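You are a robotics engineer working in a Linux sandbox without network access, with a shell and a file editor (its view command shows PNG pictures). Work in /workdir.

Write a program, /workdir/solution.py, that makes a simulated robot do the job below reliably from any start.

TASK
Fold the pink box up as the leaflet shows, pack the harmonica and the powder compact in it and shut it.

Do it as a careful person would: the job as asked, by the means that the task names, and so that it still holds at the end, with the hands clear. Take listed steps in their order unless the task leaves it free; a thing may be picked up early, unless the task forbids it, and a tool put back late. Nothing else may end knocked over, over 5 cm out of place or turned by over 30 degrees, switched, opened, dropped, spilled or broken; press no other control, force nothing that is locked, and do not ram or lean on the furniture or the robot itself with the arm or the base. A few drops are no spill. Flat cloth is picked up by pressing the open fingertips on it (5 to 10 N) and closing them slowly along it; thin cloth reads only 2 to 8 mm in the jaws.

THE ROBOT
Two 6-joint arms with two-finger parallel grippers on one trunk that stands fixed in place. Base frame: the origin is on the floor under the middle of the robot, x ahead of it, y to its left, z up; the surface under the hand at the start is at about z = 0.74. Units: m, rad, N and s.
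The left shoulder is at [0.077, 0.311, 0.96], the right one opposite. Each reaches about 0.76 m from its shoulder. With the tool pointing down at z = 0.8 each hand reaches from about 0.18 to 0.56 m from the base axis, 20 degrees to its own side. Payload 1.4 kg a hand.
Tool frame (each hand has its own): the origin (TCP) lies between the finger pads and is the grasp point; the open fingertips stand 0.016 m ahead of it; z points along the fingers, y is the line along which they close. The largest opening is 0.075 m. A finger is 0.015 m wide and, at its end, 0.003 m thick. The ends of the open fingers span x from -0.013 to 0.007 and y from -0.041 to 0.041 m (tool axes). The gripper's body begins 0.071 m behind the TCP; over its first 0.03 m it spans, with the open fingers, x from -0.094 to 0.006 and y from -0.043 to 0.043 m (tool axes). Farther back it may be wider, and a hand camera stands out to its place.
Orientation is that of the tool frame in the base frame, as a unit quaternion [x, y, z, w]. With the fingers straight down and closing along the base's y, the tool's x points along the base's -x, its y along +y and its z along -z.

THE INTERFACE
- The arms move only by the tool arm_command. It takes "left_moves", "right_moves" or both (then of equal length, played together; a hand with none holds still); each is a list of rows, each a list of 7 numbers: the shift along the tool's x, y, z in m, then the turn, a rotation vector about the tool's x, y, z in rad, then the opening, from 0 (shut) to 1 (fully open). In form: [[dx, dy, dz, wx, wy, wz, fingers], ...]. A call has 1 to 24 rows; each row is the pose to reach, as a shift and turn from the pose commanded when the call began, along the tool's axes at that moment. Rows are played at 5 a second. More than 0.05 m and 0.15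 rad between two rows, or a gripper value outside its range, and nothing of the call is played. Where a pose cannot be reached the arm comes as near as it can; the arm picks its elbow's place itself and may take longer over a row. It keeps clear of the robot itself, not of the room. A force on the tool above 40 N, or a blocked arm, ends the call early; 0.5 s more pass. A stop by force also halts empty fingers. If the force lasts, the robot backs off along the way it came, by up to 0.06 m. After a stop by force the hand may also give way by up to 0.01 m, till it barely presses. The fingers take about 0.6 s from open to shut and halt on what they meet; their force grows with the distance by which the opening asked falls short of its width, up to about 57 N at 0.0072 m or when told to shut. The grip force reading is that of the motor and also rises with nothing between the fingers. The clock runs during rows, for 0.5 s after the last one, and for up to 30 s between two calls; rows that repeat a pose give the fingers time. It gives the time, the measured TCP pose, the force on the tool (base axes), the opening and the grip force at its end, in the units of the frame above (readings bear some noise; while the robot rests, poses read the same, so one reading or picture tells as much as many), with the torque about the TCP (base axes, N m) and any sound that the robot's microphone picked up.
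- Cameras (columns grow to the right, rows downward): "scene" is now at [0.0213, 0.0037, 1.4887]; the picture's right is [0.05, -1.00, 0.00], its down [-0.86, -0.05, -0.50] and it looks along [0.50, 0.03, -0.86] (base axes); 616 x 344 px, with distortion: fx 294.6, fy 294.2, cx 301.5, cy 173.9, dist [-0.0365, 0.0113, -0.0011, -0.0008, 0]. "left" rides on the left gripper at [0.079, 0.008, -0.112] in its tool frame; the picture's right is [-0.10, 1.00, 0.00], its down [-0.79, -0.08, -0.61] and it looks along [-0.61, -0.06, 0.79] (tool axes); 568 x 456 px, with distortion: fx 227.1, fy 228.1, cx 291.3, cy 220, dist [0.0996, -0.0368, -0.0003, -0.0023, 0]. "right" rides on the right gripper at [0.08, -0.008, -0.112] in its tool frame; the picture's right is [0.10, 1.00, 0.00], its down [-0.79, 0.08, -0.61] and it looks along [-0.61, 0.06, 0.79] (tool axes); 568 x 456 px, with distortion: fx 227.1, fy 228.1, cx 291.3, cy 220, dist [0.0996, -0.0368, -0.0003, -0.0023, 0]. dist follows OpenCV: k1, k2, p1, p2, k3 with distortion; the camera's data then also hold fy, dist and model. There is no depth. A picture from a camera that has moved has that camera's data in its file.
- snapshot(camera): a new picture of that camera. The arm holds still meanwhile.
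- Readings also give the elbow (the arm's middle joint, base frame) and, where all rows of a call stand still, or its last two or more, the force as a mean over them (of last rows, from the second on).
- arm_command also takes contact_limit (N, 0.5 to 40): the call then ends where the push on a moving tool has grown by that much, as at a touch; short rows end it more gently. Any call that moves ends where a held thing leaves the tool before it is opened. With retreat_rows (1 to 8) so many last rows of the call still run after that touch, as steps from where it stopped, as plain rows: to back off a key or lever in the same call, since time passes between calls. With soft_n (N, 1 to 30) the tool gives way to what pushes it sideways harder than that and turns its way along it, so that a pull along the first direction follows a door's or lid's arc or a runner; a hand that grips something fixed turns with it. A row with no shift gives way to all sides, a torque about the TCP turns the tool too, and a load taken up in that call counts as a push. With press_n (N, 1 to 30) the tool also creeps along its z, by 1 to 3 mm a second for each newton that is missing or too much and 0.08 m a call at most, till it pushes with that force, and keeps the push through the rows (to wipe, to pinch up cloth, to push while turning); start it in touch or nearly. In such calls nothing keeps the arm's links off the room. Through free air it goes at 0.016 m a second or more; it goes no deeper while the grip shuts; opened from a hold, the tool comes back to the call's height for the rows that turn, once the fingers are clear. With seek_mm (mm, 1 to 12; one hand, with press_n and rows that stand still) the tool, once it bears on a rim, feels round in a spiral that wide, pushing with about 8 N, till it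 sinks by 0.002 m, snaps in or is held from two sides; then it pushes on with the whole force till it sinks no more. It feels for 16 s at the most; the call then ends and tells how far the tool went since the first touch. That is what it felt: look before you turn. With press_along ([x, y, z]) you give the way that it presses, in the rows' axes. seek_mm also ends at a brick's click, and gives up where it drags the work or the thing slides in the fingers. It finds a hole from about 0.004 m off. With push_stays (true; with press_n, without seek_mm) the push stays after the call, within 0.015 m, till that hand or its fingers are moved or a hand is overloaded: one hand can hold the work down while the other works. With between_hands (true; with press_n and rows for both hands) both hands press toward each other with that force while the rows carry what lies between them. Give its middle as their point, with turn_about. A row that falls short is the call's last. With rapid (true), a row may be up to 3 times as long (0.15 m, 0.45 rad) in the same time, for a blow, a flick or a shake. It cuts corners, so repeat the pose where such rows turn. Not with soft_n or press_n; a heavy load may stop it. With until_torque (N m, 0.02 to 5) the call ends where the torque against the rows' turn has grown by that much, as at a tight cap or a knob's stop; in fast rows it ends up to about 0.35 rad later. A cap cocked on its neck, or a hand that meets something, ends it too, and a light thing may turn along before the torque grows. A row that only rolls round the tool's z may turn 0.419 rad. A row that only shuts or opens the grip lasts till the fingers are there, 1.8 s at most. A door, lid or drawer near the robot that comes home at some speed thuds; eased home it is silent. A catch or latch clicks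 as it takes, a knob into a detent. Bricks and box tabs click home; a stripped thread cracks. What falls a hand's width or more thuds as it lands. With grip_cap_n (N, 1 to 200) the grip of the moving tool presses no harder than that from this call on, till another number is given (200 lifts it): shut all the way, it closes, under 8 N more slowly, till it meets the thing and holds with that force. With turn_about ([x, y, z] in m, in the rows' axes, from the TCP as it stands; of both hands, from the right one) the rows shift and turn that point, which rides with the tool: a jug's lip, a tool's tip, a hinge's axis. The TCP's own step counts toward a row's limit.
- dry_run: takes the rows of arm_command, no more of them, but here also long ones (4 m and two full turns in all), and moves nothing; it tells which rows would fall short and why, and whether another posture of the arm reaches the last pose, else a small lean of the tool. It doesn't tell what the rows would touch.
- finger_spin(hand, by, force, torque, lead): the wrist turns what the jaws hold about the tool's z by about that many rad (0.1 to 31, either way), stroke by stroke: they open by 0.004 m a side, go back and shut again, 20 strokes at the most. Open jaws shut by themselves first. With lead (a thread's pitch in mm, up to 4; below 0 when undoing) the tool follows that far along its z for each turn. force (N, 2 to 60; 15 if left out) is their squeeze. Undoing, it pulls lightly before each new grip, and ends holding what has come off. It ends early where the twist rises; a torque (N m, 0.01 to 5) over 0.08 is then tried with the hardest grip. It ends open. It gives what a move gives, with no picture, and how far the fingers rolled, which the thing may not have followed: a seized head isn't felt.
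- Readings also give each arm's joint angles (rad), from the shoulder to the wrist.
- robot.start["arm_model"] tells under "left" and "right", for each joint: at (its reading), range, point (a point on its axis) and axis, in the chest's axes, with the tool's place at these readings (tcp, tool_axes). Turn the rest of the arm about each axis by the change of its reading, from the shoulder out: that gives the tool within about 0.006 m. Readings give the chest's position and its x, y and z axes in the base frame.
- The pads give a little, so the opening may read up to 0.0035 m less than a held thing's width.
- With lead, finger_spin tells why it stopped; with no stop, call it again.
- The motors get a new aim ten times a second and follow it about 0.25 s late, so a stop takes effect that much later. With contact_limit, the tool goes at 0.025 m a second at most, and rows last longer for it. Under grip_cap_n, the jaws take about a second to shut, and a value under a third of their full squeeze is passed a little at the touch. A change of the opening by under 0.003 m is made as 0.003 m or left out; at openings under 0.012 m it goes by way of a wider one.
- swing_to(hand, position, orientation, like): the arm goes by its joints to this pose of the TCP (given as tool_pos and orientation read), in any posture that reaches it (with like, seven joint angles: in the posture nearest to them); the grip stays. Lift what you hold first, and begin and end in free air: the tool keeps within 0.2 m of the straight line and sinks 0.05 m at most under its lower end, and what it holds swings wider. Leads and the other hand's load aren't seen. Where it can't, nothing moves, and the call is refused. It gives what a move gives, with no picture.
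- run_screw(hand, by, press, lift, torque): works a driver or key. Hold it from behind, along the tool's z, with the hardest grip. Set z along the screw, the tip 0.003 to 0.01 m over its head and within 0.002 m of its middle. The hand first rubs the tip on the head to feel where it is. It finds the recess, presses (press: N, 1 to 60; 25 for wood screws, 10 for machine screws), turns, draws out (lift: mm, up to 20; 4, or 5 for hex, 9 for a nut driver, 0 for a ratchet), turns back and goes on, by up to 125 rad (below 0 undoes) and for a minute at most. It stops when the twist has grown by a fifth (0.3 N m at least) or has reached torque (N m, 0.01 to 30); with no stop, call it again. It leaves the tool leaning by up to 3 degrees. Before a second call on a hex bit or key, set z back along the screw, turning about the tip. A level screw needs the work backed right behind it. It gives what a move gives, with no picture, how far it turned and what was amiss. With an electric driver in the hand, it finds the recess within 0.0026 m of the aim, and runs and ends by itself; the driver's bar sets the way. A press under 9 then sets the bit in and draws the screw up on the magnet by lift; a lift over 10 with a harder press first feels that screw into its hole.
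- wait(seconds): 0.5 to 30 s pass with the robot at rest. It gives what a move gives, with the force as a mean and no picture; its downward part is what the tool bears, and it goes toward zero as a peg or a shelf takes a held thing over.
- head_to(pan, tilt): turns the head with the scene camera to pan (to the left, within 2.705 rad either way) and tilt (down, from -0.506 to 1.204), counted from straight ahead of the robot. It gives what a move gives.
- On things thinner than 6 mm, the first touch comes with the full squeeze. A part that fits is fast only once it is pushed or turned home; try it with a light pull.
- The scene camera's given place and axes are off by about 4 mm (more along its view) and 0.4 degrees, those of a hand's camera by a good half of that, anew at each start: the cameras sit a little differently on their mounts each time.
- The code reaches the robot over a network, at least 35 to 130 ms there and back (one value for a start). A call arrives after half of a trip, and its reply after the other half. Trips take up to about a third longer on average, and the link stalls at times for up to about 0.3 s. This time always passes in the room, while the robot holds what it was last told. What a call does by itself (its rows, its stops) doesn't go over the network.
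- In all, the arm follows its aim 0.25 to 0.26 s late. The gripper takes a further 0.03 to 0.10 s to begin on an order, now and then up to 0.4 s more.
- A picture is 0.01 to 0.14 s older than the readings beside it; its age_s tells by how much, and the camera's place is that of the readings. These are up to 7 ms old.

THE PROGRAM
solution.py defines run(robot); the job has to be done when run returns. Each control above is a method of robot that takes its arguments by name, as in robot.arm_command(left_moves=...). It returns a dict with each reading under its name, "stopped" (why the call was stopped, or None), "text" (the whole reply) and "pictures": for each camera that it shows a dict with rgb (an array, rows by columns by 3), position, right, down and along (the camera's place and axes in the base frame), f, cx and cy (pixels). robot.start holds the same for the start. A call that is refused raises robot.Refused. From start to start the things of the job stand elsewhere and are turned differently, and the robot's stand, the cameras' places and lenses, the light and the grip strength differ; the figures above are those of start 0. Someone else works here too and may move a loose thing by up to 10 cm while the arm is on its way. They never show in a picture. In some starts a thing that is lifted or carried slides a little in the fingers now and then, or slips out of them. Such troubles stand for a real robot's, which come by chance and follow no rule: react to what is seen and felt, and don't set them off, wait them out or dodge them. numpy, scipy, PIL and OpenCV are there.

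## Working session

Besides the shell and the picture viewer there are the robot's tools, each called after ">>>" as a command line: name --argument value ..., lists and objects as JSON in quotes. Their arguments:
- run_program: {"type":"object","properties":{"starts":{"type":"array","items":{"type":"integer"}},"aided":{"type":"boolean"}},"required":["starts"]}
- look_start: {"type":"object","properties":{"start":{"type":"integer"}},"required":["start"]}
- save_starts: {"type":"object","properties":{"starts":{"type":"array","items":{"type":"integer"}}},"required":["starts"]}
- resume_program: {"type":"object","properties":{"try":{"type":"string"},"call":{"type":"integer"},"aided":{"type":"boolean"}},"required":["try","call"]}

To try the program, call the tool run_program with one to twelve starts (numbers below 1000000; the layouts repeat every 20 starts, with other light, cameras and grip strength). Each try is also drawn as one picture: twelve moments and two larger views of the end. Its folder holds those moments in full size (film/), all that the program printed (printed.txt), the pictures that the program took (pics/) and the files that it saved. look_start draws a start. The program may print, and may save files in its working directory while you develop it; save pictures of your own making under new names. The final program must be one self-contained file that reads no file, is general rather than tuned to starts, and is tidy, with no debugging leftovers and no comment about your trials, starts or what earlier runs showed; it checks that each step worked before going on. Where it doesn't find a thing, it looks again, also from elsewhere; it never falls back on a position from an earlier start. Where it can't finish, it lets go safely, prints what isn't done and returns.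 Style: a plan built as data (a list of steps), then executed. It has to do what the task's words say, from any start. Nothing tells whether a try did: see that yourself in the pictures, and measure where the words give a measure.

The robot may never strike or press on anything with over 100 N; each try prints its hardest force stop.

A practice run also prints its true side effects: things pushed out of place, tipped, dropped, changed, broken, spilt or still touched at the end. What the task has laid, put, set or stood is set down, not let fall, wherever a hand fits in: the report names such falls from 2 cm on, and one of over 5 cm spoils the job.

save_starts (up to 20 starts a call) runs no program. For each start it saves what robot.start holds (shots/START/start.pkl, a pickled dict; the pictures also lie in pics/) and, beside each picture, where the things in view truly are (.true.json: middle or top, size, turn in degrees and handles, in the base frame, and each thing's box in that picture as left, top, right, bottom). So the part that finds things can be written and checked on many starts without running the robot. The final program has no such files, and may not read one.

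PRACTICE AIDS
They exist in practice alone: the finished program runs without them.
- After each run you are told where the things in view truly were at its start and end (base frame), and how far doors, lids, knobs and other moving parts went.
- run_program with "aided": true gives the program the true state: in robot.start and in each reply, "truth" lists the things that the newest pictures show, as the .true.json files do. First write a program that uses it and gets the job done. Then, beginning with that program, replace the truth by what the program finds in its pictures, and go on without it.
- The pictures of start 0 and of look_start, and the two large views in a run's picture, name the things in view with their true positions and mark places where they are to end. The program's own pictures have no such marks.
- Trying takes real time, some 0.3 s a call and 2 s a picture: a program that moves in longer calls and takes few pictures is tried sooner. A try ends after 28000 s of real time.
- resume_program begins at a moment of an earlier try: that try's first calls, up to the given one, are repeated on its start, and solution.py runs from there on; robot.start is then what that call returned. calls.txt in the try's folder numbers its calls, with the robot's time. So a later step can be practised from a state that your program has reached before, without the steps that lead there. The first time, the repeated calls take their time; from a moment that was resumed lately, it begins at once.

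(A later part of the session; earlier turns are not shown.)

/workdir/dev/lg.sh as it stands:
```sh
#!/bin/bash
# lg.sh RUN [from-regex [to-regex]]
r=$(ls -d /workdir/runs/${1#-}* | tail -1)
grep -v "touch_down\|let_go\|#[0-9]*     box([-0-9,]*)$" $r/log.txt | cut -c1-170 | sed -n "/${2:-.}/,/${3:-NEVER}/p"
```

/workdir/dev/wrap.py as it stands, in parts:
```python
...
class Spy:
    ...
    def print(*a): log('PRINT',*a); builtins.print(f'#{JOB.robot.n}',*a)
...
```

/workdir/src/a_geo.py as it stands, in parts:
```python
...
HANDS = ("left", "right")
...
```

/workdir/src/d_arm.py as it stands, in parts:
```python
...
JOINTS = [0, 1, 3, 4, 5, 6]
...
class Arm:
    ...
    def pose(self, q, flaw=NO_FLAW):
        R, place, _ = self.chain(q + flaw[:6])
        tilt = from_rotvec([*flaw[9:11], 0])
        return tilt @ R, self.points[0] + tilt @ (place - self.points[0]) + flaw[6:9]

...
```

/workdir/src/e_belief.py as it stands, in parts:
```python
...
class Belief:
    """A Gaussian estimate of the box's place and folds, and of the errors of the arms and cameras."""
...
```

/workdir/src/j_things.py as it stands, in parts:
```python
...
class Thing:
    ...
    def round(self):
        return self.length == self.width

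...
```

```bash
cd /workdir; dev/lg.sh 079_start16 "== 3" | head -90; echo ------; dev/lg.sh 079_start3 "== 3" "== 6" | head -90
```

```text
== 3 make room for the blank @32 t=48.6
    middle_of_table 140
    seek [579.  356.5  73.9]
    free_spot None
    seek [604.5 -89.    0. ]
    free_spot None
== 4 slide the blank into reach @35 t=48.6
#38 s(435, 582) box(419,35,-14) err[-5.8 -2.1 -0.1]
#43 drag:18 l at [ 24 166   4] off [14 -3  1] F [ 2 -2  8] gap 0.0 g36
#44 drag:18 r at [ -43 -121    2] off [-3 -3 -1] F [-2  0 10] gap 0.0 g44
#45 drag:18 l at [ 21 167   3] off [26 -6  0] F [ 7 -1  7] gap 0.0 g36
#46 drag:18 r at [ -44 -121    2] off [-3 -5 -1] F [-2 -2 11] gap 0.0 g44
#47 drag:18 l at [ 15 171   4] off [34 -7  1] F [ 6 -2  5] gap 0.0 g36
#48 drag:18 r at [ -44 -121    2] off [-4 -6 -1] F [-2 -3 12] gap 0.0 g44
#49 drag:18 l at [  3 175   4] off [37 -5  1] F [ 7 -1  6] gap 0.0 g36
#50 drag:18 r at [ -44 -120    3] off [-3 -8  0] F [-3 -4 11] gap 0.0 g44
#51 drag:18 l at [-12 180   4] off [37 -3  1] F [ 6 -1  6] gap 0.0 g36
#52 drag:18 r at [ -45 -119    2] off [ -4 -10  -1] F [-1 -5 12] gap 0.0 g44
#53 drag:18 l at [-26 184   3] off [38 -2  0] F [ 6 -1  6] gap 0.0 g36
#54 drag:18 r at [ -45 -119    2] off [ -4 -13  -1] F [-2 -5 12] gap 0.0 g44
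#55 drag:18 l at [-41 186   3] off [37 -1  0] F [8 1 4] gap 0.0 g36
#56 drag:18 r at [ -45 -117    2] off [ -4 -15  -1] F [-1 -5 12] gap 0.0 g44
#57 drag:18 l at [-56 189   3] off [37  0  0] F [ 4 -1  6] gap 0.0 g36
#58 drag:18 r at [ -46 -116    2] off [ -5 -18  -1] F [-1 -6 13] gap 0.0 g44
#59 drag:23 l at [-71 190   4] off [38  1  1] F [7 0 4] gap 0.0 g36
#60 drag:23 r at [ -46 -113    3] off [-10 -30   0] F [-2 -8 16] gap 0.0 g44
#61 drag:23 l at [-90 191   4] off [35  3  1] F [6 1 4] gap 0.0 g36
#62 drag:23 r at [ -47 -110    3] off [-15 -38   0] F [ -2 -10  16] gap 0.0 g44
#63 drag:23 r at [ -46 -109    3] off [-20 -49   0] F [  0 -10  16] gap 0.0 g44
#64 drag:23 r at [ -46 -108    3] off [-25 -58   0] F [ -2 -11  18] gap 0.0 g44
#65 drag:25 l at [-92 192   3] off [3 0 0] F [-2 -1  5] gap 0.0 g36
#66 drag:25 r at [ -45 -111    5] off [ 1 -3  1] F [3 4 8] gap 0.0 g44
#67 drag:27 l at [-92 192  63] off [0 0 0] F [ 0  0 -3] gap 0.0 g36
#68 drag:27 r at [ -43 -112   64] off [ 2 -1 -1] F [ 4  3 -3] gap 0.0 g43
#69 s(457, 566) box(397,56,-4) err[-8.5  0.7  0.7]
#72 s(451, 561) box(397,56,-4) err[-8.3  0.4  0.7]
#77 drag:18 l at [ 25 167   3] off [14 -2  0] F [ 7 -1  6] gap 0.0 g36
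#78 drag:18 r at [ -44 -123    2] off [-6 -4 -1] F [-3 -4 12] gap 0.0 g44
#79 drag:18 l at [ 23 167   3] off [26 -7  0] F [ 5 -2  6] gap 0.0 g36
#80 drag:18 r at [ -45 -122    2] off [-8 -6 -1] F [-3 -2 12] gap 0.0 g44
#81 drag:18 l at [ 18 170   3] off [34 -8  0] F [ 6 -2  4] gap 0.0 g36
#82 drag:18 r at [ -44 -122    3] off [-9 -8  0] F [-3 -4 13] gap 0.0 g44
#83 drag:18 l at [  5 175   3] off [35 -6  0] F [ 4 -1  6] gap 0.0 g36
#84 drag:18 r at [ -44 -122    2] off [-11 -11  -1] F [-4 -4 12] gap 0.0 g43
#85 drag:23 l at [ -8 178   4] off [38 -6  1] F [ 6 -1  5] gap 0.0 g36
#86 drag:23 r at [ -44 -121    3] off [-23 -20   0] F [-4 -6 13] gap 0.0 g44
#87 drag:23 l at [-24 181   3] off [38 -5  0] F [ 5 -1  4] gap 0.0 g36
#88 drag:23 r at [ -43 -120    3] off [-32 -28   0] F [-5 -7 14] gap 0.0 g44
#89 drag:23 l at [-33 181   3] off [35 -4  0] F [ 7 -1  4] gap 0.0 g37
#90 drag:23 r at [ -43 -119    3] off [-42 -35   0] F [-5 -7 15] gap 0.0 g44
#91 drag:23 r at [ -43 -119    3] off [-51 -42   0] F [-6 -8 16] gap 0.0 g44
#92 drag:25 l at [-31 182   3] off [2 0 0] F [0 1 7] gap 0.0 g36
#93 drag:25 r at [ -43 -120    4] off [-1 -1  1] F [ 2  1 11] gap 0.0 g44
#94 drag:27 l at [-31 183  62] off [-1  0 -2] F [ 0  0 -4] gap 0.0 g36
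#95 drag:27 r at [ -44 -121   64] off [-1 -1  0] F [ 2  1 -2] gap 0.0 g44
#96 s(460, 566) box(390,61,0) err[-9.6  2.4  0.3]
#99 s(450, 559) box(390,61,0) err[-9.7  2.5  0.3]
#104 drag:18 l at [ 25 167   3] off [12 -2  0] F [ 5 -2  6] gap 0.0 g36
#105 drag:18 r at [ -42 -122    2] off [-5 -3 -1] F [-5 -2 12] gap 0.0 g44
#106 drag:18 l at [ 23 168   3] off [22 -5  0] F [ 4 -1  5] gap 0.0 g36
#107 drag:18 r at [ -43 -121    2] off [-8 -3 -1] F [-4 -2 12] gap 0.0 g44
#108 drag:18 l at [ 22 168   3] off [32 -8  0] F [ 1 -2  7] gap 0.0 g35
#109 drag:18 r at [ -41 -121    3] off [-10  -5   0] F [-4 -2 11] gap 0.0 g44
#110 drag:23 l at [  9 172   4] off [35 -7  1] F [ 4 -2  4] gap 0.0 g36
#111 drag:23 r at [ -41 -121    3] off [-19 -10   0] F [-5 -3 13] gap 0.0 g44
#112 drag:23 l at [ -5 175   3] off [37 -7  0] F [ 5 -3  5] gap 0.0 g36
#113 drag:23 r at [ -41 -121    3] off [-29 -15   0] F [-7 -4 14] gap 0.0 g44
#114 drag:23 l at [-11 176   4] off [36 -7  1] F [ 6 -2  4] gap 0.0 g35
#115 drag:23 r at [ -40 -121    3] off [-37 -19   0] F [-9 -5 15] gap 0.0 g44
#116 drag:23 r at [ -40 -120    3] off [-45 -23   0] F [-7 -4 14] gap 0.0 g44
#117 drag:25 l at [-10 175   3] off [ 2 -1  0] F [-2  1  6] gap 0.0 g36
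#118 drag:25 r at [ -41 -121    4] off [-2 -1  0] F [ 4  1 10] gap 0.0 g44
#119 drag:27 l at [ -9 174  64] off [ 1 -2  1] F [-4  1 -1] gap 0.0 g37
#120 drag:27 r at [ -42 -119   64] off [0 2 0] F [-2 -1 -2] gap 0.0 g44
#121 s(461, 565) box(388,62,1) err[-10.5   3.7   0.5]
#124 s(489, 583) box(388,62,1) err[-10.7   3.8   0.5]
#129 drag:18 l at [ 24 167   3] off [13 -3  0] F [ 4 -1  6] gap 0.0 g36
#130 drag:18 r at [ -39 -122    2] off [-4 -2 -1] F [-4  0 12] gap 0.0 g43
#131 drag:18 l at [ 23 168   3] off [27 -6  0] F [ 6 -3  5] gap 0.0 g36
#132 drag:18 r at [ -39 -122    3] off [-8 -4  0] F [-1  1 10] gap 0.0 g44
#133 drag:23 l at [ 17 169   4] off [37 -7  1] F [ 6 -2  4] gap 0.0 g36
#134 drag:23 r at [ -39 -122    3] off [-16  -8   0] F [-5 -2 12] gap 0.0 g44
#135 drag:23 l at [  1 173   3] off [36 -7  0] F [ 7 -3  4] gap 0.0 g36
#136 drag:23 r at [ -38 -122    3] off [-24 -12   0] F [-7 -4 12] gap 0.0 g44
#137 drag:23 l at [ -5 173   4] off [35 -7  1] F [ 6 -1  4] gap 0.0 g36
#138 drag:23 r at [ -39 -122    3] off [-32 -15   0] F [-6 -3 13] gap 0.0 g44
#139 drag:23 r at [ -38 -122    3] off [-39 -18   0] F [-6 -3 14] gap 0.0 g44
#140 drag:25 l at [ -3 173   3] off [3 0 0] F [1 0 6] gap 0.0 g36
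#141 drag:25 r at [ -39 -122    3] off [-2 -1  0] F [ 1  0 10] gap 0.0 g44
#142 drag:27 l at [ -3 173  62] off [ 0 -1 -1] F [ 0 -1 -2] gap 0.0 g36
------
== 3 make room for the blank @32 t=50.0
    middle_of_table -66
    seek [586.5 155.5  53.3]
    free_spot None
    seek [ 576.  -267.5    0. ]
    free_spot None
== 4 slide the blank into reach @35 t=50.0
#38 s(483, 616) box(347,-32,-8) err[-2.8 -1.7 -0.4]
#43 drag:18 l at [ 25 168   2] off [12  0 -1] F [ 5 -2  7] gap 0.0 g43
#44 drag:18 r at [ -41 -124    4] off [-16  -1   1] F [-4  0 10] gap 0.0 g40
#45 drag:18 l at [ 24 167   3] off [23 -1  0] F [ 3 -1  8] gap 0.0 g43
#46 drag:18 r at [ -40 -125    5] off [-30  -1   2] F [-7  2 11] gap 0.0 g40
#47 drag:18 l at [ 22 167   3] off [34 -1  0] F [ 7 -1  5] gap 0.0 g43
#48 drag:18 r at [ -35 -126    5] off [-41  -3   2] F [-5  1  9] gap 0.0 g40
#49 drag:18 l at [ 18 166   3] off [41  0  0] F [6 0 4] gap 0.0 g43
#50 drag:18 r at [ -22 -130    5] off [-43  -7   2] F [-8  0  9] gap 0.0 g40
#51 drag:18 l at [  8 166   3] off [43  3  0] F [7 0 5] gap 0.0 g43
#52 drag:18 r at [  -7 -132    5] off [-44 -12   2] F [-8 -2 10] gap 0.0 g41
#53 drag:18 l at [ -7 163   3] off [39  5  0] F [2 2 5] gap 0.0 g43
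#54 drag:18 r at [   9 -132    5] off [-44 -14   2] F [-7 -2 10] gap 0.0 g40
#55 drag:18 l at [-18 160   3] off [39  8  0] F [7 2 4] gap 0.0 g43
#56 drag:18 r at [  26 -130    5] off [-41 -17   2] F [-8 -2  9] gap 0.0 g40
#57 drag:23 l at [-33 154   3] off [39  5  0] F [4 2 5] gap 0.0 g43
#58 drag:23 r at [  40 -126    5] off [-42 -19   2] F [-8 -3 10] gap 0.0 g40
#59 drag:23 l at [-52 150   3] off [37  2  0] F [6 0 3] gap 0.0 g42
#60 drag:23 r at [  56 -118    4] off [-40 -18   1] F [-10  -4  10] gap 0.0 g40
#61 drag:23 l at [-56 149   3] off [32 -2  0] F [ 4 -1  5] gap 0.0 g43
#62 drag:23 r at [  66 -113    5] off [-42 -19   2] F [-8 -4 10] gap 0.0 g40
#63 drag:23 l at [-58 151   3] off [29 -3  0] F [ 2 -1  4] gap 0.0 g42
#64 drag:25 l at [-55 150   3] off [ 2 -1  0] F [-1  0  6] gap 0.0 g43
#65 drag:25 r at [  64 -113    4] off [-2  0 -1] F [-4 -2 11] gap 0.0 g40
#66 drag:27 l at [-56 149  63] off [0 0 0] F [-1  0 -2] gap 0.0 g42
#67 drag:27 r at [  64 -113   64] off [0 0 0] F [-1  0 -1] gap 0.0 g40
#68 s(480, 604) box(379,-26,19) err[-3.  -1.6 -0.3]
#71 s(487, 602) box(379,-26,19) err[-3.  -1.9 -0.3]
#76 drag:18 l at [ 23 164   2] off [11 -2 -1] F [3 0 7] gap 0.0 g43
#77 drag:18 r at [ -40 -121    3] off [-6  2  0] F [-6  2 11] gap 0.0 g40
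#78 drag:18 l at [ 21 164   3] off [22 -2  0] F [6 1 7] gap 0.0 g43
#79 drag:18 r at [ -40 -122    4] off [-11   3   1] F [-5  1 10] gap 0.0 g40
#80 drag:18 l at [ 19 165   3] off [32 -1  0] F [6 1 6] gap 0.0 g43
#81 drag:18 r at [ -40 -122    4] off [-17   5   1] F [-7  2 11] gap 0.0 g40
#82 drag:23 l at [  7 161   3] off [36 -5  0] F [7 0 6] gap 0.0 g42
#83 drag:23 r at [ -39 -125    4] off [-32   6   1] F [-7  2 10] gap 0.0 g40
#84 drag:23 l at [-11 159   3] off [ 34 -10   0] F [5 0 4] gap 0.0 g43
#85 drag:23 r at [ -35 -126    4] off [-42   4   1] F [-8  2 10] gap 0.0 g40
#86 drag:23 l at [-12 159   3] off [ 34 -18   0] F [ 4 -3  4] gap 0.0 g43
#87 drag:23 r at [ -24 -126    5] off [-43   5   2] F [-8  1  9] gap 0.0 g40
#88 drag:23 l at [-18 162   3] off [ 24 -21   0] F [ 2 -3  3] gap 0.0 g43
#89 drag:25 l at [-17 161   2] off [ 1 -1 -1] F [-2  2  6] gap 0.0 g42
#90 drag:25 r at [ -24 -125    5] off [-1  1  0] F [ 4  0 10] gap 0.0 g40
#91 drag:27 l at [-17 162  62] off [ 0  1 -1] F [ 0  1 -2] gap 0.0 g43
#92 drag:27 r at [ -24 -125   65] off [0 1 0] F [ 4  0 -2] gap 0.0 g40
#93 s(463, 636) box(379,-26,25) err[-3.5 -2.6  0.1]
#96 s(467, 637) box(379,-26,25) err[-3.3 -2.7  0.1]
#101 drag:18 l at [ 23 165   2] off [ 8 -1 -1] F [ 5 -1  6] gap 0.0 g43
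#102 drag:18 r at [ -40 -120    4] off [-1  1  1] F [-4  1 10] gap 0.0 g40
#103 drag:18 l at [ 23 165   3] off [17 -2  0] F [ 5 -1  6] gap 0.0 g43
#104 drag:18 r at [ -40 -120    3] off [-3  2  0] F [-4  2 10] gap 0.0 g40
#105 drag:23 l at [ 20 165   3] off [30 -4  0] F [7 0 5] gap 0.0 g42
#106 drag:23 r at [ -40 -122    3] off [-7  3  0] F [-4  2 10] gap 0.0 g40
#107 drag:23 l at [  9 163   3] off [33 -8  0] F [4 0 5] gap 0.0 g43
#108 drag:23 r at [ -40 -122    4] off [-10   3   1] F [-6  2 11] gap 0.0 g40
#109 drag:23 l at [  7 164   3] off [ 33 -11   0] F [6 0 6] gap 0.0 g43
#110 drag:23 r at [ -40 -122    3] off [-14   4   0] F [-8  2  9] gap 0.0 g40
#111 drag:23 l at [  8 164   3] off [ 35 -14   0] F [ 5 -2  5] gap 0.0 g42
#112 drag:23 r at [ -40 -122    4] off [-17   4   1] F [-6  1 10] gap 0.0 g40
#113 drag:25 l at [ 11 163   3] off [ 4 -1  0] F [0 0 6] gap 0.0 g43
#114 drag:25 r at [ -40 -120    4] off [0 1 0] F [ 3 -1 10] gap 0.0 g40
#115 drag:27 l at [ 11 164  63] off [0 1 0] F [ 0  0 -3] gap 0.0 g43
#116 drag:27 r at [ -40 -121   64] off [0 1 0] F [ 1 -1 -2] gap 0.0 g40
#117 s(442, 609) box(378,-27,26) err[-4.2 -2.7 -0.3]
#120 s(463, 629) box(378,-27,26) err[-4.  -2.8 -0.3]
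#125 drag:18 l at [ 23 164   3] off [13 -2  0] F [4 0 7] gap 0.0 g43
#126 drag:18 r at [ -44 -119    3] off [-8  3  0] F [-7  2 11] gap 0.0 g41
#127 drag:23 l at [ 22 165   3] off [25 -4  0] F [7 1 7] gap 0.0 g43
#128 drag:23 r at [ -44 -120    4] off [-15   4   1] F [-5  1 10] gap 0.0 g40
#129 drag:23 l at [ 15 164   3] off [31 -7  0] F [ 7 -1  6] gap 0.0 g43
#130 drag:23 r at [ -43 -121    4] off [-22   5   1] F [-6  1 10] gap 0.0 g40
#131 drag:23 l at [ 10 164   3] off [ 31 -10   0] F [6 0 6] gap 0.0 g43
#132 drag:23 r at [ -43 -121    4] off [-29   6   1] F [-4  0  9] gap 0.0 g40
#133 drag:23 r at [ -42 -120    4] off [-35   8   1] F [-7  1 10] gap 0.0 g40
#134 drag:25 l at [ 14 165   2] off [ 4  1 -1] F [-2  2  6] gap 0.0 g43
#135 drag:25 r at [ -44 -119    4] off [-2  1  0] F [-1  0 11] gap 0.0 g40
#136 drag:27 l at [ 13 165  63] off [-1  1  0] F [ 1  0 -2] gap 0.0 g43
#137 drag:27 r at [ -44 -120   63] off [ 0 -1  0] F [ 0  0 -1] gap 0.0 g41
#138 s(452, 624) box(377,-28,26) err[-4.2 -2.1  0.2]
PRINT Trouble while trying to slide the blank into reach: the box does not slide to where it can be worked on
#145 s(530, 607) box(377,-28,26) err[-4.1 -2.2  0.2]
== 5 fold the near side up @145 t=187.8
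#150 fold_lying:3 l at [-72  39  49] off [-2 -1  1] F [-1 -1  3] gap 75.0 g0
```

View /workdir/start0/pics/000_scene.png

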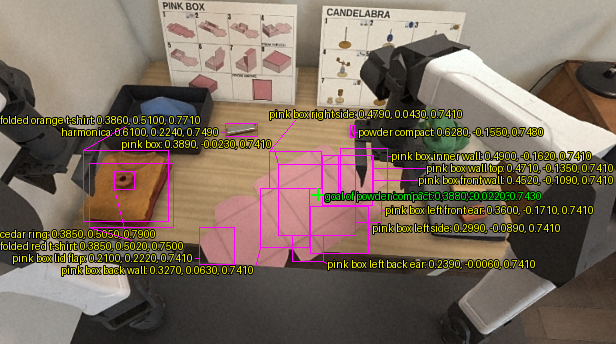

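```bash
cd /workdir/runs; for r in 077_start0 078_start8 079_start8 079_start3 079_start16; do echo $r; ls -l --time-style=full-iso $r | awk '{print $7,$9}' | sort | sed -n '2p;$p' | cut -c1-8,19-; tail -1 $r/calls.txt | cut -c1-80; done; nproc; cd ..; dev/lg.sh 079_start16 "== 5" | grep -v " at \[" | head -60;  dev/lg.sh 079_start3 "== 5" | grep -v " at \[" | head -70
```

```text
077_start0
00:00:00 calls.txt
16:22:25 film
278 461.4 s snapshot
078_start8
00:00:00 calls.txt
16:32:16 film
215 331.6 s snapshot
079_start8
00:00:00 calls.txt
16:59:57 film
470 789.5 s snapshot
079_start3
00:00:00 calls.txt
17:16:56 film
747 1224.6 s snapshot
079_start16
00:00:00 calls.txt
16:48:35 film
341 420.6 s snapshot
2
== 5 fold the near side up @145 t=187.8
#151 l(187, 289) box(377,-28,26) err[-4.2 -3.9  0. ]
#165 l(178, 291) box(375,-28,27) err[-4.9 -3.9 -0.5] s-=12/14
#176 l(123, 273) box(378,-27,26) err[-4.4 -4.6 -0.5] s-=87/87 be-=-18/-17 fe-=-17/-17
== 6 fold the far side up @177 t=244.8
  #178 ! left hand out of reach, approached as far as the arm can: row 1 (row 1: the arm would meet the other arm; short by 0.008 m and 0.017 rad)
PRINT Trouble while trying to fold the far side up: the left arm was stopped: a pose is out of reach
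#183 s(351, 510) box(378,-27,26) err[-3.7 -2.8 -0.2]
#189 l(213, 335) box(378,-27,26) err[-3.7 -3.6 -0.6]
#203 l(147, 272) box(379,-26,26) err[-2.7 -3.3 -0.8] s+=13/13
#214 l(55, 241) REJECTED box(376,-28,26) err[ 0.3 -1.3 -0.8] s+=87/87 be+=-16/-17 fe+=-16/-17
#215 s(259, 457) box(376,-28,26) err[-3.4 -2.8  0.2]
== 7 lift the inner wall's edge @216 t=313.6
#223 r(187, 272) box(376,-28,26) err[-2.9 -0.7  0.2]
== 8 fold the far front ear in @236 t=350.8
#245 r(115, 382) box(374,-23,26) err[-3.2 -0.1  0.1] inner=23/9
#251 r(143, 186) box(372,-23,26) err[ 0.6 -2.6 -0.5] fe+=85/86 inner=23/10
== 9 fold the near front ear in @251 t=382.2
#254 r(86, 185) box(372,-23,26) err[-4.8 -4.6  0.4] inner=23/11
#260 r(193, 305) box(372,-24,26) err[-3.4 -3.6 -0.4] fe-=87/86 inner=23/11
== 10 fold the near back ear in @260 t=401.9
#270 l(99, 246) box(372,-24,26) err[-4.8 -4.6 -0.4] inner=23/11
#276 l(107, 188) box(373,-24,25) err[-4.5 -4.   0.1] inner=23/11 be-=91/93
== 11 fold the far back ear in @276 t=437.7
#279 l(102, 257) box(373,-24,25) err[-4.  -3.4  0. ] inner=23/11
#285 l(106, 229) box(370,-25,26) err[-1.3 -6.2 -0.8] inner=23/11 be+=91/93
== 12 fold the front wall up @285 t=457.0
#294 l(99, 154) box(370,-25,26) err[-3.7 -5.2  0.3] inner=23/11
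#300 r(80, 264) box(370,-26,27) err[-4.3  0.8 -0.1] s+=91/87 inner=23/11
== 13 roll the inner wall in @305 t=496.0
  #313 STOP stopped in row 2 (right hand): the held thing left the tool; the commanded pose is now the measured one
== 14 press the tabs home @321 t=518.9
#329 r(49, 79) box(368,-22,27) err[-3.  -0.  -0.3] rim=78/85 inner=101/95 front=90/90 fe-=90/87 fe+=90/86 s-=89/91
  #331 ! heard: click, click
== 15 make room for the lid @333 t=543.7
    middle_of_table -66
    seek [583.5 155.5  55. ]
    free_spot None
    seek [ 576. -269.    0.]
    free_spot None
== 16 fold the near wing @337 t=547.7
#340 r(77, 127) box(368,-21,27) err[-3.4 -2.8 -1. ] rim=82/85 inner=97/95 fe-=90/85
#344 s(284, 381) box(378,-130,-4,tilt1) err[-4.5 -3.7 -0.5] fe-=90/85
#348 l(119, 230) box(378,-131,-5) err[-6.1 -5.4 -0.5]
#362 l(119, 238) box(378,-132,-5) err[-6.4 -4.9 -0.1] w-=17/15
#373 l(104, 258) box(379,-134,-5) err[-6.4 -2.7 -0.8] w-=98/98
== 17 fold the far wing @374 t=612.5
#377 l(71, 244) REJECTED box(379,-134,-5) err[-6.4 -2.7 -0.8]
#378 s(181, 362) box(379,-134,-5) err[-6.2 -4.  -0.9]
#392 l(50, 242) REJECTED box(379,-135,-5) err[-6.2 -3.  -0.9] w+=17/14
#393 s(171, 365) box(379,-135,-5) err[-5.9 -3.4 -0.6]
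PRINT Trouble while trying to fold the far wing: a pose is out of the left arm's reach
#409 s(201, 379) box(377,-137,-4) err[-6.  -4.1 -0. ]
#412 r(81, 130) box(377,-137,-4) err[-7.2 -1.7  0.1] w+=98/14
#418 l(72, 269) REJECTED box(377,-134,-4) err[-7.2 -4.7  0.1] w+=98/14
#419 s(162, 369) box(377,-134,-4) err[-5.8 -4.  -0.2] w+=98/14
#445 l(54, 261) REJECTED box(380,-133,-6) err[-8.8 -5.   1.8] w+=98/0
#446 s(165, 358) box(379,-133,-6) err[-5.1 -3.7 -0.2] w+=98/0
#472 l(54, 242) REJECTED box(381,-133,-6) err[-7.1 -3.7 -0.2] w+=94/0
#473 s(167, 361) box(381,-133,-6) err[-5.4 -3.6 -0.7] w+=94/0
#499 l(26, 242) REJECTED box(382,-133,-6) err[-6.4 -3.6 -0.7] rim=84/85 w+=93/0
#500 s(155, 372) box(382,-133,-6) err[-4.9 -4.1 -0.7] w+=94/0
#526 l(35, 231) REJECTED box(383,-133,-6) err[-5.9 -4.1 -0.7] w+=83/0
#527 s(191, 391) box(383,-133,-6) err[-5.  -4.7 -0.8] w+=83/0
#553 l(54, 215) REJECTED box(380,-135,-4) err[-2.  -2.7 -2.8] w+=103/0
#554 s(163, 381) box(380,-135,-4) err[-4.5 -4.5 -0.6] w+=103/-0
#580 l(34, 238) REJECTED box(377,-138,-2) err[-1.5 -1.5 -2.6] w+=103/0
#581 s(163, 360) box(377,-138,-2) err[-4.8 -3.9 -0.6] w+=103/-0
PRINT Trouble while trying to fold the far wing: the wing+ panel does not stay up
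#588 s(196, 362) box(377,-138,-2) err[-4.6 -3.7 -0.5] inner=96/95
```

```bash
cd /workdir; dev/lg.sh 079_start8 "== 11" "== 17" | cut -c1-130
```

```text
== 11 fold the far back ear in @241 t=383.7
#243 flatten_ear:11 l at [112 119  78] off [-1  0 -3] F [1 0 1] gap 0.0 g44
#244 l(107, 258) box(364,15,21) err[ 1.  -0.6 -0. ] inner=26/12 fe+=82/86
#245 flatten_ear:13 l at [54 44 31] off [-3 -5 -5] F [-3  6  0] gap 51.8 g0
#246 flatten_ear:16 l at [78 42 32] off [-2 -5 -4] F [ 0 -1  1] gap 8.2 g55
#247 flatten_ear:18 l at [38 34 33] off [-4 -1 -3] F [-3  3  3] gap 60.2 g0
#248 flatten_ear:20 l at [32 35 31] off [ 0  0 -5] F [ 6 -3 -2] gap 44.5 g1
#249 flatten_ear:21 l at [ 38  35 102] off [-3  0 -4] F [-1  0 -2] gap 66.5 g0
#250 l(174, 264) box(362,14,22) err[ 2.3 -0.7 -0.1] inner=26/12 fe+=82/86 be+=91/93
== 12 fold the front wall up @250 t=403.1
#258 hold_side:4 l at [82 28 80] off [-2 -2 -2] F [2 0 1] gap 69.5 g0
#259 l(80, 174) box(362,13,22) err[-0.5 -2.6  0.1] fe+=82/86
#260 hold_side:6 l at [81 29 38] off [-3 -1 -3] F [1 0 2] gap 69.5 g0
#261 hold_side:7 l at [81 29 38] off [-3 -1 -4] F [0 1 1] gap 2.2 g58
#262 hold_side:10 l at [76 32 34] off [-5  2 -8] F [ 3 -2 13] gap 2.2 g57
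#264 raise_front:13 r at [ -35 -215   46] off [ 3 -5 -6] F [0 0 3] gap 40.0 g0
#265 r(93, 263) box(358,12,22) err[-0.3 -0.9  0.3] s+=89/90 inner=26/12 fe+=82/86
#268 raise_front:16 r at [ -37 -168   41] off [ 1  3 -6] F [ 1 -1 -2] gap 2.8 g12
#269 raise_front:17 r at [-37 -96 100] off [  1 -13 -10] F [-4 -4  0] gap 2.8 g12
#270 raise_front:19 r at [ -39 -167  106] off [-1 -1 -7] F [ 0  0 -2] gap 35.8 g0
== 13 roll the inner wall in @270 t=442.5
#271 roll_in:3 r at [ -39 -151   49] off [-1 -3 -9] F [ 1 -1 -1] gap 50.4 g0
#272 roll_in:6 r at [ -38 -129   63] off [ 0 -3 -7] F [ 4 -5 -1] gap 50.3 g0
#273 roll_in:6 r at [ -38 -108   72] off [ 0 -3 -9] F [ 3 -3  1] gap 50.3 g0
#274 roll_in:6 r at [-38 -83  78] off [ 0  0 -6] F [ 4 -4  0] gap 44.2 g0
#275 roll_in:6 r at [-38 -67  74] off [ 0 -1 -7] F [-3 -4  7] gap 36.4 g1
#276 roll_in:6 r at [-38 -66  71] off [ 0 -5 -4] F [ 1 -7 12] gap 30.7 g2
#277 roll_in:6 r at [-38 -61  66] off [ 0 -5 -1] F [ 3 -6 11] gap 25.0 g2
#278 roll_in:6 r at [-39 -53  49] off [-1  2 -9] F [0 0 8] gap 22.3 g2
#279 roll_in:6 r at [-39 -50  36] off [ -1   4 -11] F [-3 -2  7] gap 22.3 g3
#280 roll_in:8 l at [81 31 34] off [-1  1 -8] F [-3  3 14] gap 2.2 g57
#281 roll_in:6 r at [-38 -47  24] off [  0   3 -11] F [-2 -1  6] gap 25.7 g2
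#282 roll_in:6 r at [-37 -44  12] off [  1   3 -10] F [-2 -2  5] gap 28.9 g2
#283 roll_in:6 r at [-38 -41   4] off [ 0  3 -7] F [-1 -2  8] gap 32.2 g2
#284 roll_in:10 r at [-36 -73   5] off [ 2  0 -4] F [4 2 2] gap 8.4 g57
== 14 press the tabs home @284 t=463.1
#292 r(68, 75) box(358,11,23) err[ 2.4  3.3 -0.5] rim=76/85 inner=103/95 front=90/90 fe-=90/86 fe+=90/86 s-=89/90
  #294 ! heard: click, click
#295 seat_tabs:7 r at [-11 -76  60] off [-1 -5 -3] F [-1  0 24] gap 0.0 g40
#296 seat_tabs:8 r at [-11 -72 128] off [-1 -1 -5] F [ 1  0 -2] gap 0.0 g40
== 15 make room for the lid @296 t=487.6
    middle_of_table 38
    seek [580.5 253.    0. ]
    free_spot None
    seek [ 562.5 -150.5    0. ]
    free_spot None
== 16 fold the near wing @300 t=491.9
#302 hold_front:4 r at [ 30 -33  77] off [  0   0 -11] F [-7 -1  2] gap 50.3 g0
#303 r(136, 157) box(358,12,23) err[ 2.7  0.6 -0.9] rim=82/85 inner=97/95
#304 hold_front:6 r at [ 32 -35  19] off [ 2 -2 -9] F [-1  0  2] gap 50.3 g0
#305 hold_front:7 r at [ 30 -36  15] off [  0  -3 -13] F [-6 -2  2] gap 8.6 g57
#306 slide_held:3 r at [  -5 -114   14] off [ 1  4 -1] F [-1  2  0] gap 8.5 g57
#307 s(233, 339) box(369,-58,-4) err[-1.3  0.1 -0. ] inner=99/95
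#308 hold_front:12 r at [ 34 -36  12] off [-1  3 -4] F [-1  3 18] gap 8.5 g57
#310 fold_lying:3 l at [-66 224  44] off [-1 -2 -4] F [0 2 3] gap 75.0 g0
#311 l(130, 236) box(369,-58,-4) err[-2.5 -0.9 -0.1]
#314 pry_up:9 l at [-65 227  -1] off [-8  1 -4] F [ 1  0 26] gap 65.0 g16
#315 pry_up:10 l at [-62 224   1] off [-2 -2 -2] F [-4  0 29] gap 60.8 g8
#316 pry_up:12 l at [-70 225   5] off [-9 -1  2] F [ 0 -1 15] gap 74.3 g0
#317 pry_up:13 l at [-58 225  14] off [ 0 -1 -1] F [ 3 -1 -2] gap 75.0 g0
#320 pry_up:9 l at [-66 227  -2] off [-8  1 -5] F [ 1  0 27] gap 64.4 g16
#321 pry_up:10 l at [-61 225   0] off [ 0 -1 -3] F [ 0 -2 28] gap 59.5 g10
#322 pry_up:12 l at [-69 225   5] off [-9 -1  2] F [ 1 -2 14] gap 74.4 g0
#323 pry_up:13 l at [-55 224  15] off [ 2 -2  0] F [ 3 -2 -1] gap 75.0 g0
#324 pry_up:16 l at [-64 226  47] off [ 1  0 -1] F [ 4 -1 -2] gap 75.0 g0
#325 l(116, 238) box(369,-58,-4) err[-2.4 -1.1  0.2] w-=18/15
#329 pinch_up:5 l at [-46 224  44] off [ 3 -2  0] F [-2 -1  7] gap 2.0 g47
#330 press_flat:5 l at [-49 225  30] off [ 5 -1 -1] F [-6 -1  9] gap 2.0 g47
#331 press_flat:5 l at [-33 223  12] off [ 16  -3 -15] F [-3  0  3] gap 14.0 g0
#332 press_flat:5 l at [-38 222  11] off [ 4 -4 -7] F [ 0 -1  4] gap 26.6 g0
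#333 press_flat:5 l at [-40 221   6] off [-1 -5  1] F [ 2  0 17] gap 29.2 g0
#334 press_flat:6 l at [-84 225  40] off [ 0 -1  1] F [ 2 -1 -2] gap 29.2 g0
#335 press_flat:7 l at [-65 227 108] off [0 1 1] F [ 4 -2  0] gap 75.0 g0
#336 l(103, 256) box(371,-60,-4) err[-1.9  0.3 -0.8] w-=98/98
#337 fold_lying:11 l at [-113  227  148] off [-1  2  2] F [-1  1 -2] gap 75.0 g0
== 17 fold the far wing @337 t=554.6
```

```bash
cd /workdir; cat > /tmp/t1.py <<'E'
import sys; sys.path.insert(0,'/workdir/dev')
from redo import *
run=sys.argv[1]
fs=sorted(glob.glob(f'/workdir/runs/{run}/state_*.pkl'),key=lambda f:int(f.split('_')[-1][:-4]))
for f in fs:
    S=pickle.load(open(f,'rb')); H=S['H']; b=Belief(S['start']); s=f"{S['i']:2d} "
    for h in HANDS:
        q=np.array(H['reading'][h+'_joint angles'])[JOINTS]
        d=(np.array(H['reading'][h+'_tool_pos'])-H['aim'][h][1])*1000
        m=(np.array(H['reading'][h+'_tool_pos'])-b.arms[h].pose(q)[1])*1000
        s+=f"{h[0]} trim{np.round(H['trim'][h]*1000).astype(int)} err{np.round((q-H['goal'][h])*1000).astype(int)} rd-aim{np.round(d).astype(int)} L{int(abs(H['load'][h]).max()>0)}  "
    print(s)
E
python3 /tmp/t1.py 079_start8; grep -n "STOP\|reach" runs/079_start8/log.txt
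```

```text
 0 l trim[0 0 0 0 0 0] err[0 0 0 0 0 0] rd-aim[0 0 0] L0  r trim[0 0 0 0 0 0] err[0 0 0 0 0 0] rd-aim[0 0 0] L0  
 1 l trim[0 0 0 0 0 0] err[-2 -5  9 -4 -5 -4] rd-aim[ 1  2 -2] L0  r trim[0 0 0 0 0 0] err[-5 -3  1  2 -4 -3] rd-aim[-1 -3 -3] L0  
 2 l trim[0 0 0 0 0 0] err[-2 -2  1 -2 -2 -6] rd-aim[ 3 -1 -1] L0  r trim[0 0 0 0 0 0] err[-1 -3 -3  2 -4 -1] rd-aim[ 0 -2 -2] L0  
 3 l trim[0 0 0 0 0 0] err[-4 -3  2  0  0 -6] rd-aim[ 2  0 -1] L0  r trim[0 0 0 0 0 0] err[-8 -9 11 -7 -2 -8] rd-aim[ 2  0 -3] L0  
 4 l trim[0 0 0 0 0 0] err[-4 -3  2  0  0 -6] rd-aim[ 2  0 -1] L0  r trim[0 0 0 0 0 0] err[-8 -9 11 -7 -2 -8] rd-aim[ 2  0 -3] L0  
 5 l trim[ 1 -1 -3  0  1  0] err[-1 -2 -5  1 -6  1] rd-aim[-2  2 -4] L0  r trim[ 1 -1  1  2  1  1] err[ 0 -7 13 -3  0  0] rd-aim[-5  0 -5] L0  
 6 l trim[-1  1 -2 -1  1 -1] err[ -4   3   3 -10 -10   2] rd-aim[-1  0 -8] L0  r trim[ 1  2 -3  4  1 -1] err[ 1  8 -9  4 20 -3] rd-aim[11 25 55] L1  
 7 l trim[ 1 -6  2 -2 12 -2] err[ 3  2 12 -9  0 -3] rd-aim[-1 -1 -2] L0  r trim[ 1  2 -3  4  1 -1] err[  3  10 -11   8  24  -8] rd-aim[11 25 55] L1  
 8 l trim[ 0 -3  1 -1  6 -1] err[-4  0 16 -9  3 -6] rd-aim[-1 -1 -5] L0  r trim[ -2  -6  -9  11 -10   7] err[  6   4  10 -25  23  -3] rd-aim[ -2  -3 -15] L0  
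 9 l trim[-4 -6 -3  1  3 -6] err[ 4  3  6 -4  1  1] rd-aim[ 1 -9 17] L1  r trim[-1 -1 -2  3 -2  2] err[  9   0  45 -48  22 -10] rd-aim[ -2  -1 -19] L0  
10 l trim[-4 -6 -3  1  3 -6] err[ 3  3  8 -6  1  3] rd-aim[ 1 -9 17] L1  r trim[ 0 -1 -1  1 -1  1] err[  7   2  41 -46  29   4] rd-aim[ -2  -3 -18] L0  
11 l trim[-1 -2 -1  0  1 -1] err[ -2   3   3 -10  -7   9] rd-aim[-2  1 -8] L0  r trim[-3 -5  0  5 -5  2] err[-2  3 -5  0 28 -7] rd-aim[14 27 51] L1  
12 l trim[-1 -1  0  0  0 -1] err[  0   1  15 -13 -14   5] rd-aim[ -6  -1 -11] L0  r trim[-3 -5  0  5 -5  2] err[ -2   3  -5   3  29 -12] rd-aim[13 26 51] L1  
13 l trim[0 0 0 0 0 0] err[ 4 17  4  2 -3 11] rd-aim[ 57 -43  45] L1  r trim[-1 -2  1  6 -6  2] err[ 10  -5  26 -34  27   1] rd-aim[ -2   1 -13] L0  
14 l trim[0 0 0 0 0 0] err[ 5 18  2 -7 12 -1] rd-aim[ 58 -41  46] L1  r trim[-1 -2  1  6 -6  2] err[  3   7   4 -19  12   6] rd-aim[ 1  3 -8] L0  
15 l trim[0 0 0 0 0 0] err[ 3  4 15 -9 -2  3] rd-aim[ 0 -3 -8] L0  r trim[-4 -6 -5  7 -7  3] err[  6 -12  35 -40  17  -1] rd-aim[ -2  -2 -15] L0  
16 l trim[0 0 0 0 0 0] err[ 3  4 13 -9 -2  3] rd-aim[ 0 -3 -8] L0  r trim[-2 -3 -2  3 -3  1] err[ 20 -33  44 -47  16  13] rd-aim[ 4  4 -6] L0  
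17 l trim[ -5 -10  -1   7  11  -8] err[ -6 -13   5   4  -1  -2] rd-aim[-3  0 -5] L0  r trim[-1 -1 -1  2 -2  1] err[ 10   8   3 -14  17  11] rd-aim[17 29 30] L1  
18 l trim[ -1 -10  -3   5  13  -3] err[  0 -16  22 -22   7  -9] rd-aim[  0  -2 -11] L0  r trim[-1 -1 -1  2 -2  1] err[  8   0  19 -28  15  -5] rd-aim[16 28 30] L1  
19 l trim[  3 -11  -2  17  10   6] err[  1  -8  10 -13   2   1] rd-aim[ 1  0 -9] L0  r trim[-1 -1 -1  2 -2  1] err[  7   0  19 -25  26  -1] rd-aim[16 26 30] L1  
20 l trim[ 1 -3 -1  4  3  1] err[ -4   0  18 -26  -5 -11] rd-aim[ 6  0 -7] L0  r trim[-1 -1 -1  2 -2  1] err[  7   0  19 -25  26   6] rd-aim[16 25 29] L1  
21 l trim[ 0 -1 -1  3 -1  2] err[  0 -10  29 -28 -14  -2] rd-aim[ 4 -1 -7] L0  r trim[-1 -1 -1  1 -1  0] err[ 14 -21  15  -5  21  16] rd-aim[0 0 0] L0  
22 l trim[ 0 -1 -1  3 -1  2] err[ -2 -12  30 -26 -14  -4] rd-aim[ 3 -1 -7] L0  r trim[-1 -2 -3  3 -4  1] err[ 16 -28  18 -12  19  20] rd-aim[-1  3 -3] L0  
23 l trim[ 0 -1  0  2  0  1] err[ -1  -2  14 -31 -12  -1] rd-aim[2 3 4] L1  r trim[ 0 -1 -1  2 -2  0] err[  2  19   3 -11  33   6] rd-aim[22 22 34] L1  
24 l trim[0 0 0 1 0 0] err[ -4  -3  25 -33 -12 -11] rd-aim[ 5 -1 -7] L0  r trim[ 0  0 -1  1 -1  0] err[ 18 -21  18  -5  21  23] rd-aim[-2  5 -3] L0  
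25:== 4 slide the blank into reach @35 t=49.1
121:  #140 STOP stopped in row 13 (left hand): the held thing left the tool; the commanded pose is now the measured one
323:  #357 STOP stopped in row 12 (left hand): the held thing left the tool; the commanded pose is now the measured one
425:PRINT reached the end 469
```

```bash
cd /workdir; python3 - <<'E'
import pickle
S=pickle.load(open('/workdir/runs/079_start8/state_284.pkl','rb')); r=S['H']['reading']; print(r['text']); print([k for k in r])
E
grep -rl "swing_to" runs/*/calls.txt | head; sed -n 112,128p runs/079_start8/log.txt | cut -c1-150;  sed -n 316,328p runs/079_start8/log.txt | cut -c1-150
```

```text
clock: 463.1
left_tool_pos: [0.4189, 0.0763, 0.7843]
left_orientation: [0.521, 0.786, -0.194, 0.27]
left_force: [-1.4, 0.6, 13.5]
left_mean force: [-1.79, 0.15, 13.45]
left_wrist_torque: [-0.13, -0.24, -0.06]
left_finger_gap: 0.0022
left_grip_force: 57.3
left_joint angles: [0.44, 0.546, 0.0, 2.061, 0.009, 1.121, -0.606]
left_elbow: [0.202, 0.2328, 1.186]
right_tool_pos: [0.3495, -0.0654, 0.7596]
right_orientation: [-0.196, 0.98, 0.017, 0.012]
right_force: [2.6, 3.4, 2.2]
right_mean force: [3.47, 3.95, 1.54]
right_wrist_torque: [0.06, 0.24, -0.2]
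right_finger_gap: 0.0084
right_grip_force: 56.8
right_joint angles: [0.642, 0.766, 0.0, 1.677, 0.663, 1.55, 0.248]
right_elbow: [0.223, -0.1778, 1.1498]
right joints allow a turn about the tool's z of: [1.745, -2.269]
chest position: [-0.0001, 0.0, 0.96]
chest axes: [[1.0, 0.0, 0.0002], [0.0, 1.0, 0.0], [-0.0002, 0.0, 1.0]]
head pan, tilt: [-0.002, 1.101]
['stopped', 'text', 'clock', 'left_tool_pos', 'left_orientation', 'left_force', 'left_mean force', 'left_wrist_torque', 'left_finger_gap', 'left_grip_force', 'left_joint angles', 'left_elbow', 'right_tool_pos', 'right_orientation', 'right_force', 'right_mean force', 'right_wrist_torque', 'right_finger_gap', 'right_grip_force', 'right_joint angles', 'right_elbow', "right joints allow a turn about the tool's z of", 'chest position', 'chest axes', 'head pan, tilt', 'truth', 'pictures']
#131 touch_down:4 l at [-74  44   1] off [-4  4 -2] F [ 4 -2 27] gap 74.6 g0
#132 pry_up:9 l at [-75  42   2] off [-5  2 -1] F [ 0  1 27] gap 67.9 g15
#133 pry_up:10 l at [-74  44   1] off [-1  4 -2] F [-3  4 27] gap 62.4 g9
#134 pry_up:12 l at [-82  43   5] off [-9  3  2] F [ 1 -2 15] gap 74.4 g0
#135 pry_up:13 l at [-69  40  15] off [1 0 0] F [ 3 -4  0] gap 75.0 g0
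#136 pry_up:16 l at [-68  39  48] off [ 1 -1  0] F [ 2 -6 -1] gap 75.0 g0
#137 l(140, 273) box(367,14,22) err[-1.3 -0.4 -0.4] s-=16/15
#138 touch_down:2 l at [-148   41   40] off [-1  1 -1] F [ 0 -2  1] gap 75.0 g0
#139 touch_down:4 l at [-148   40   18] off [-1  0  2] F [0 2 1] gap 75.0 g0
  #140 STOP stopped in row 13 (left hand): the held thing left the tool; the commanded pose is now the measured one
#142 pinch_up:5 l at [-42  40  46] off [2 0 0] F [-2  2  9] gap 2.0 g53
#143 press_flat:5 l at [-42  41  30] off [ 8  1 -4] F [-6  2 16] gap 2.2 g54
#144 press_flat:5 l at [-40  41  26] off [ 7  1 -5] F [-6  3 18] gap 15.0 g7
#145 press_flat:5 l at [-37  41  23] off [ 6  1 -3] F [-3 -1 21] gap 27.5 g5
#146 press_flat:5 l at [-38  40  22] off [2 0 1] F [-5  2 25] gap 27.0 g3
#147 press_flat:6 l at [-99  39  43] off [-2 -1 -1] F [ 2 -3 -1] gap 26.5 g0
#148 press_flat:7 l at [-70  39  99] off [-1 -1 -2] F [ 1 -1 -1] gap 75.0 g0
#350 pry_up:10 l at [ 61 221  -2] off [ 0 -5 -5] F [ 3  2 19] gap 49.7 g6
#351 pry_up:12 l at [ 74 222   5] off [13 -4  2] F [ 2  2 10] gap 74.3 g0
#352 pry_up:13 l at [ 58 226  14] off [ 0  0 -1] F [-7  3  2] gap 74.9 g0
#353 pry_up:16 l at [ 63 226  46] off [-2  0 -2] F [-9  2  0] gap 74.9 g0
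#354 l(114, 270) box(371,-61,-4) err[-1.4  1.5 -0.1] w+=16/15
#355 touch_down:2 l at [134 228  33] off [-1  2 -5] F [ 6  0 -1] gap 74.9 g0
#356 touch_down:4 l at [135 225  18] off [ 0 -1  5] F [ 4 -1  0] gap 74.9 g0
  #357 STOP stopped in row 12 (left hand): the held thing left the tool; the commanded pose is now the measured one
#359 pinch_up:5 l at [ 47 227  44] off [-2  1  1] F [ 0 -2  6] gap 2.0 g45
#360 press_flat:5 l at [ 50 226  31] off [-4  0 -1] F [ 0 -1 11] gap 2.0 g45
#361 press_flat:5 l at [ 37 226  12] off [-12   0 -16] F [ 2 -1  5] gap 13.6 g0
#362 press_flat:5 l at [ 41 226  10] off [-2  0 -8] F [0 0 6] gap 26.9 g1
#363 press_flat:5 l at [ 43 227   5] off [4 1 0] F [-3  0 17] gap 26.9 g0
```

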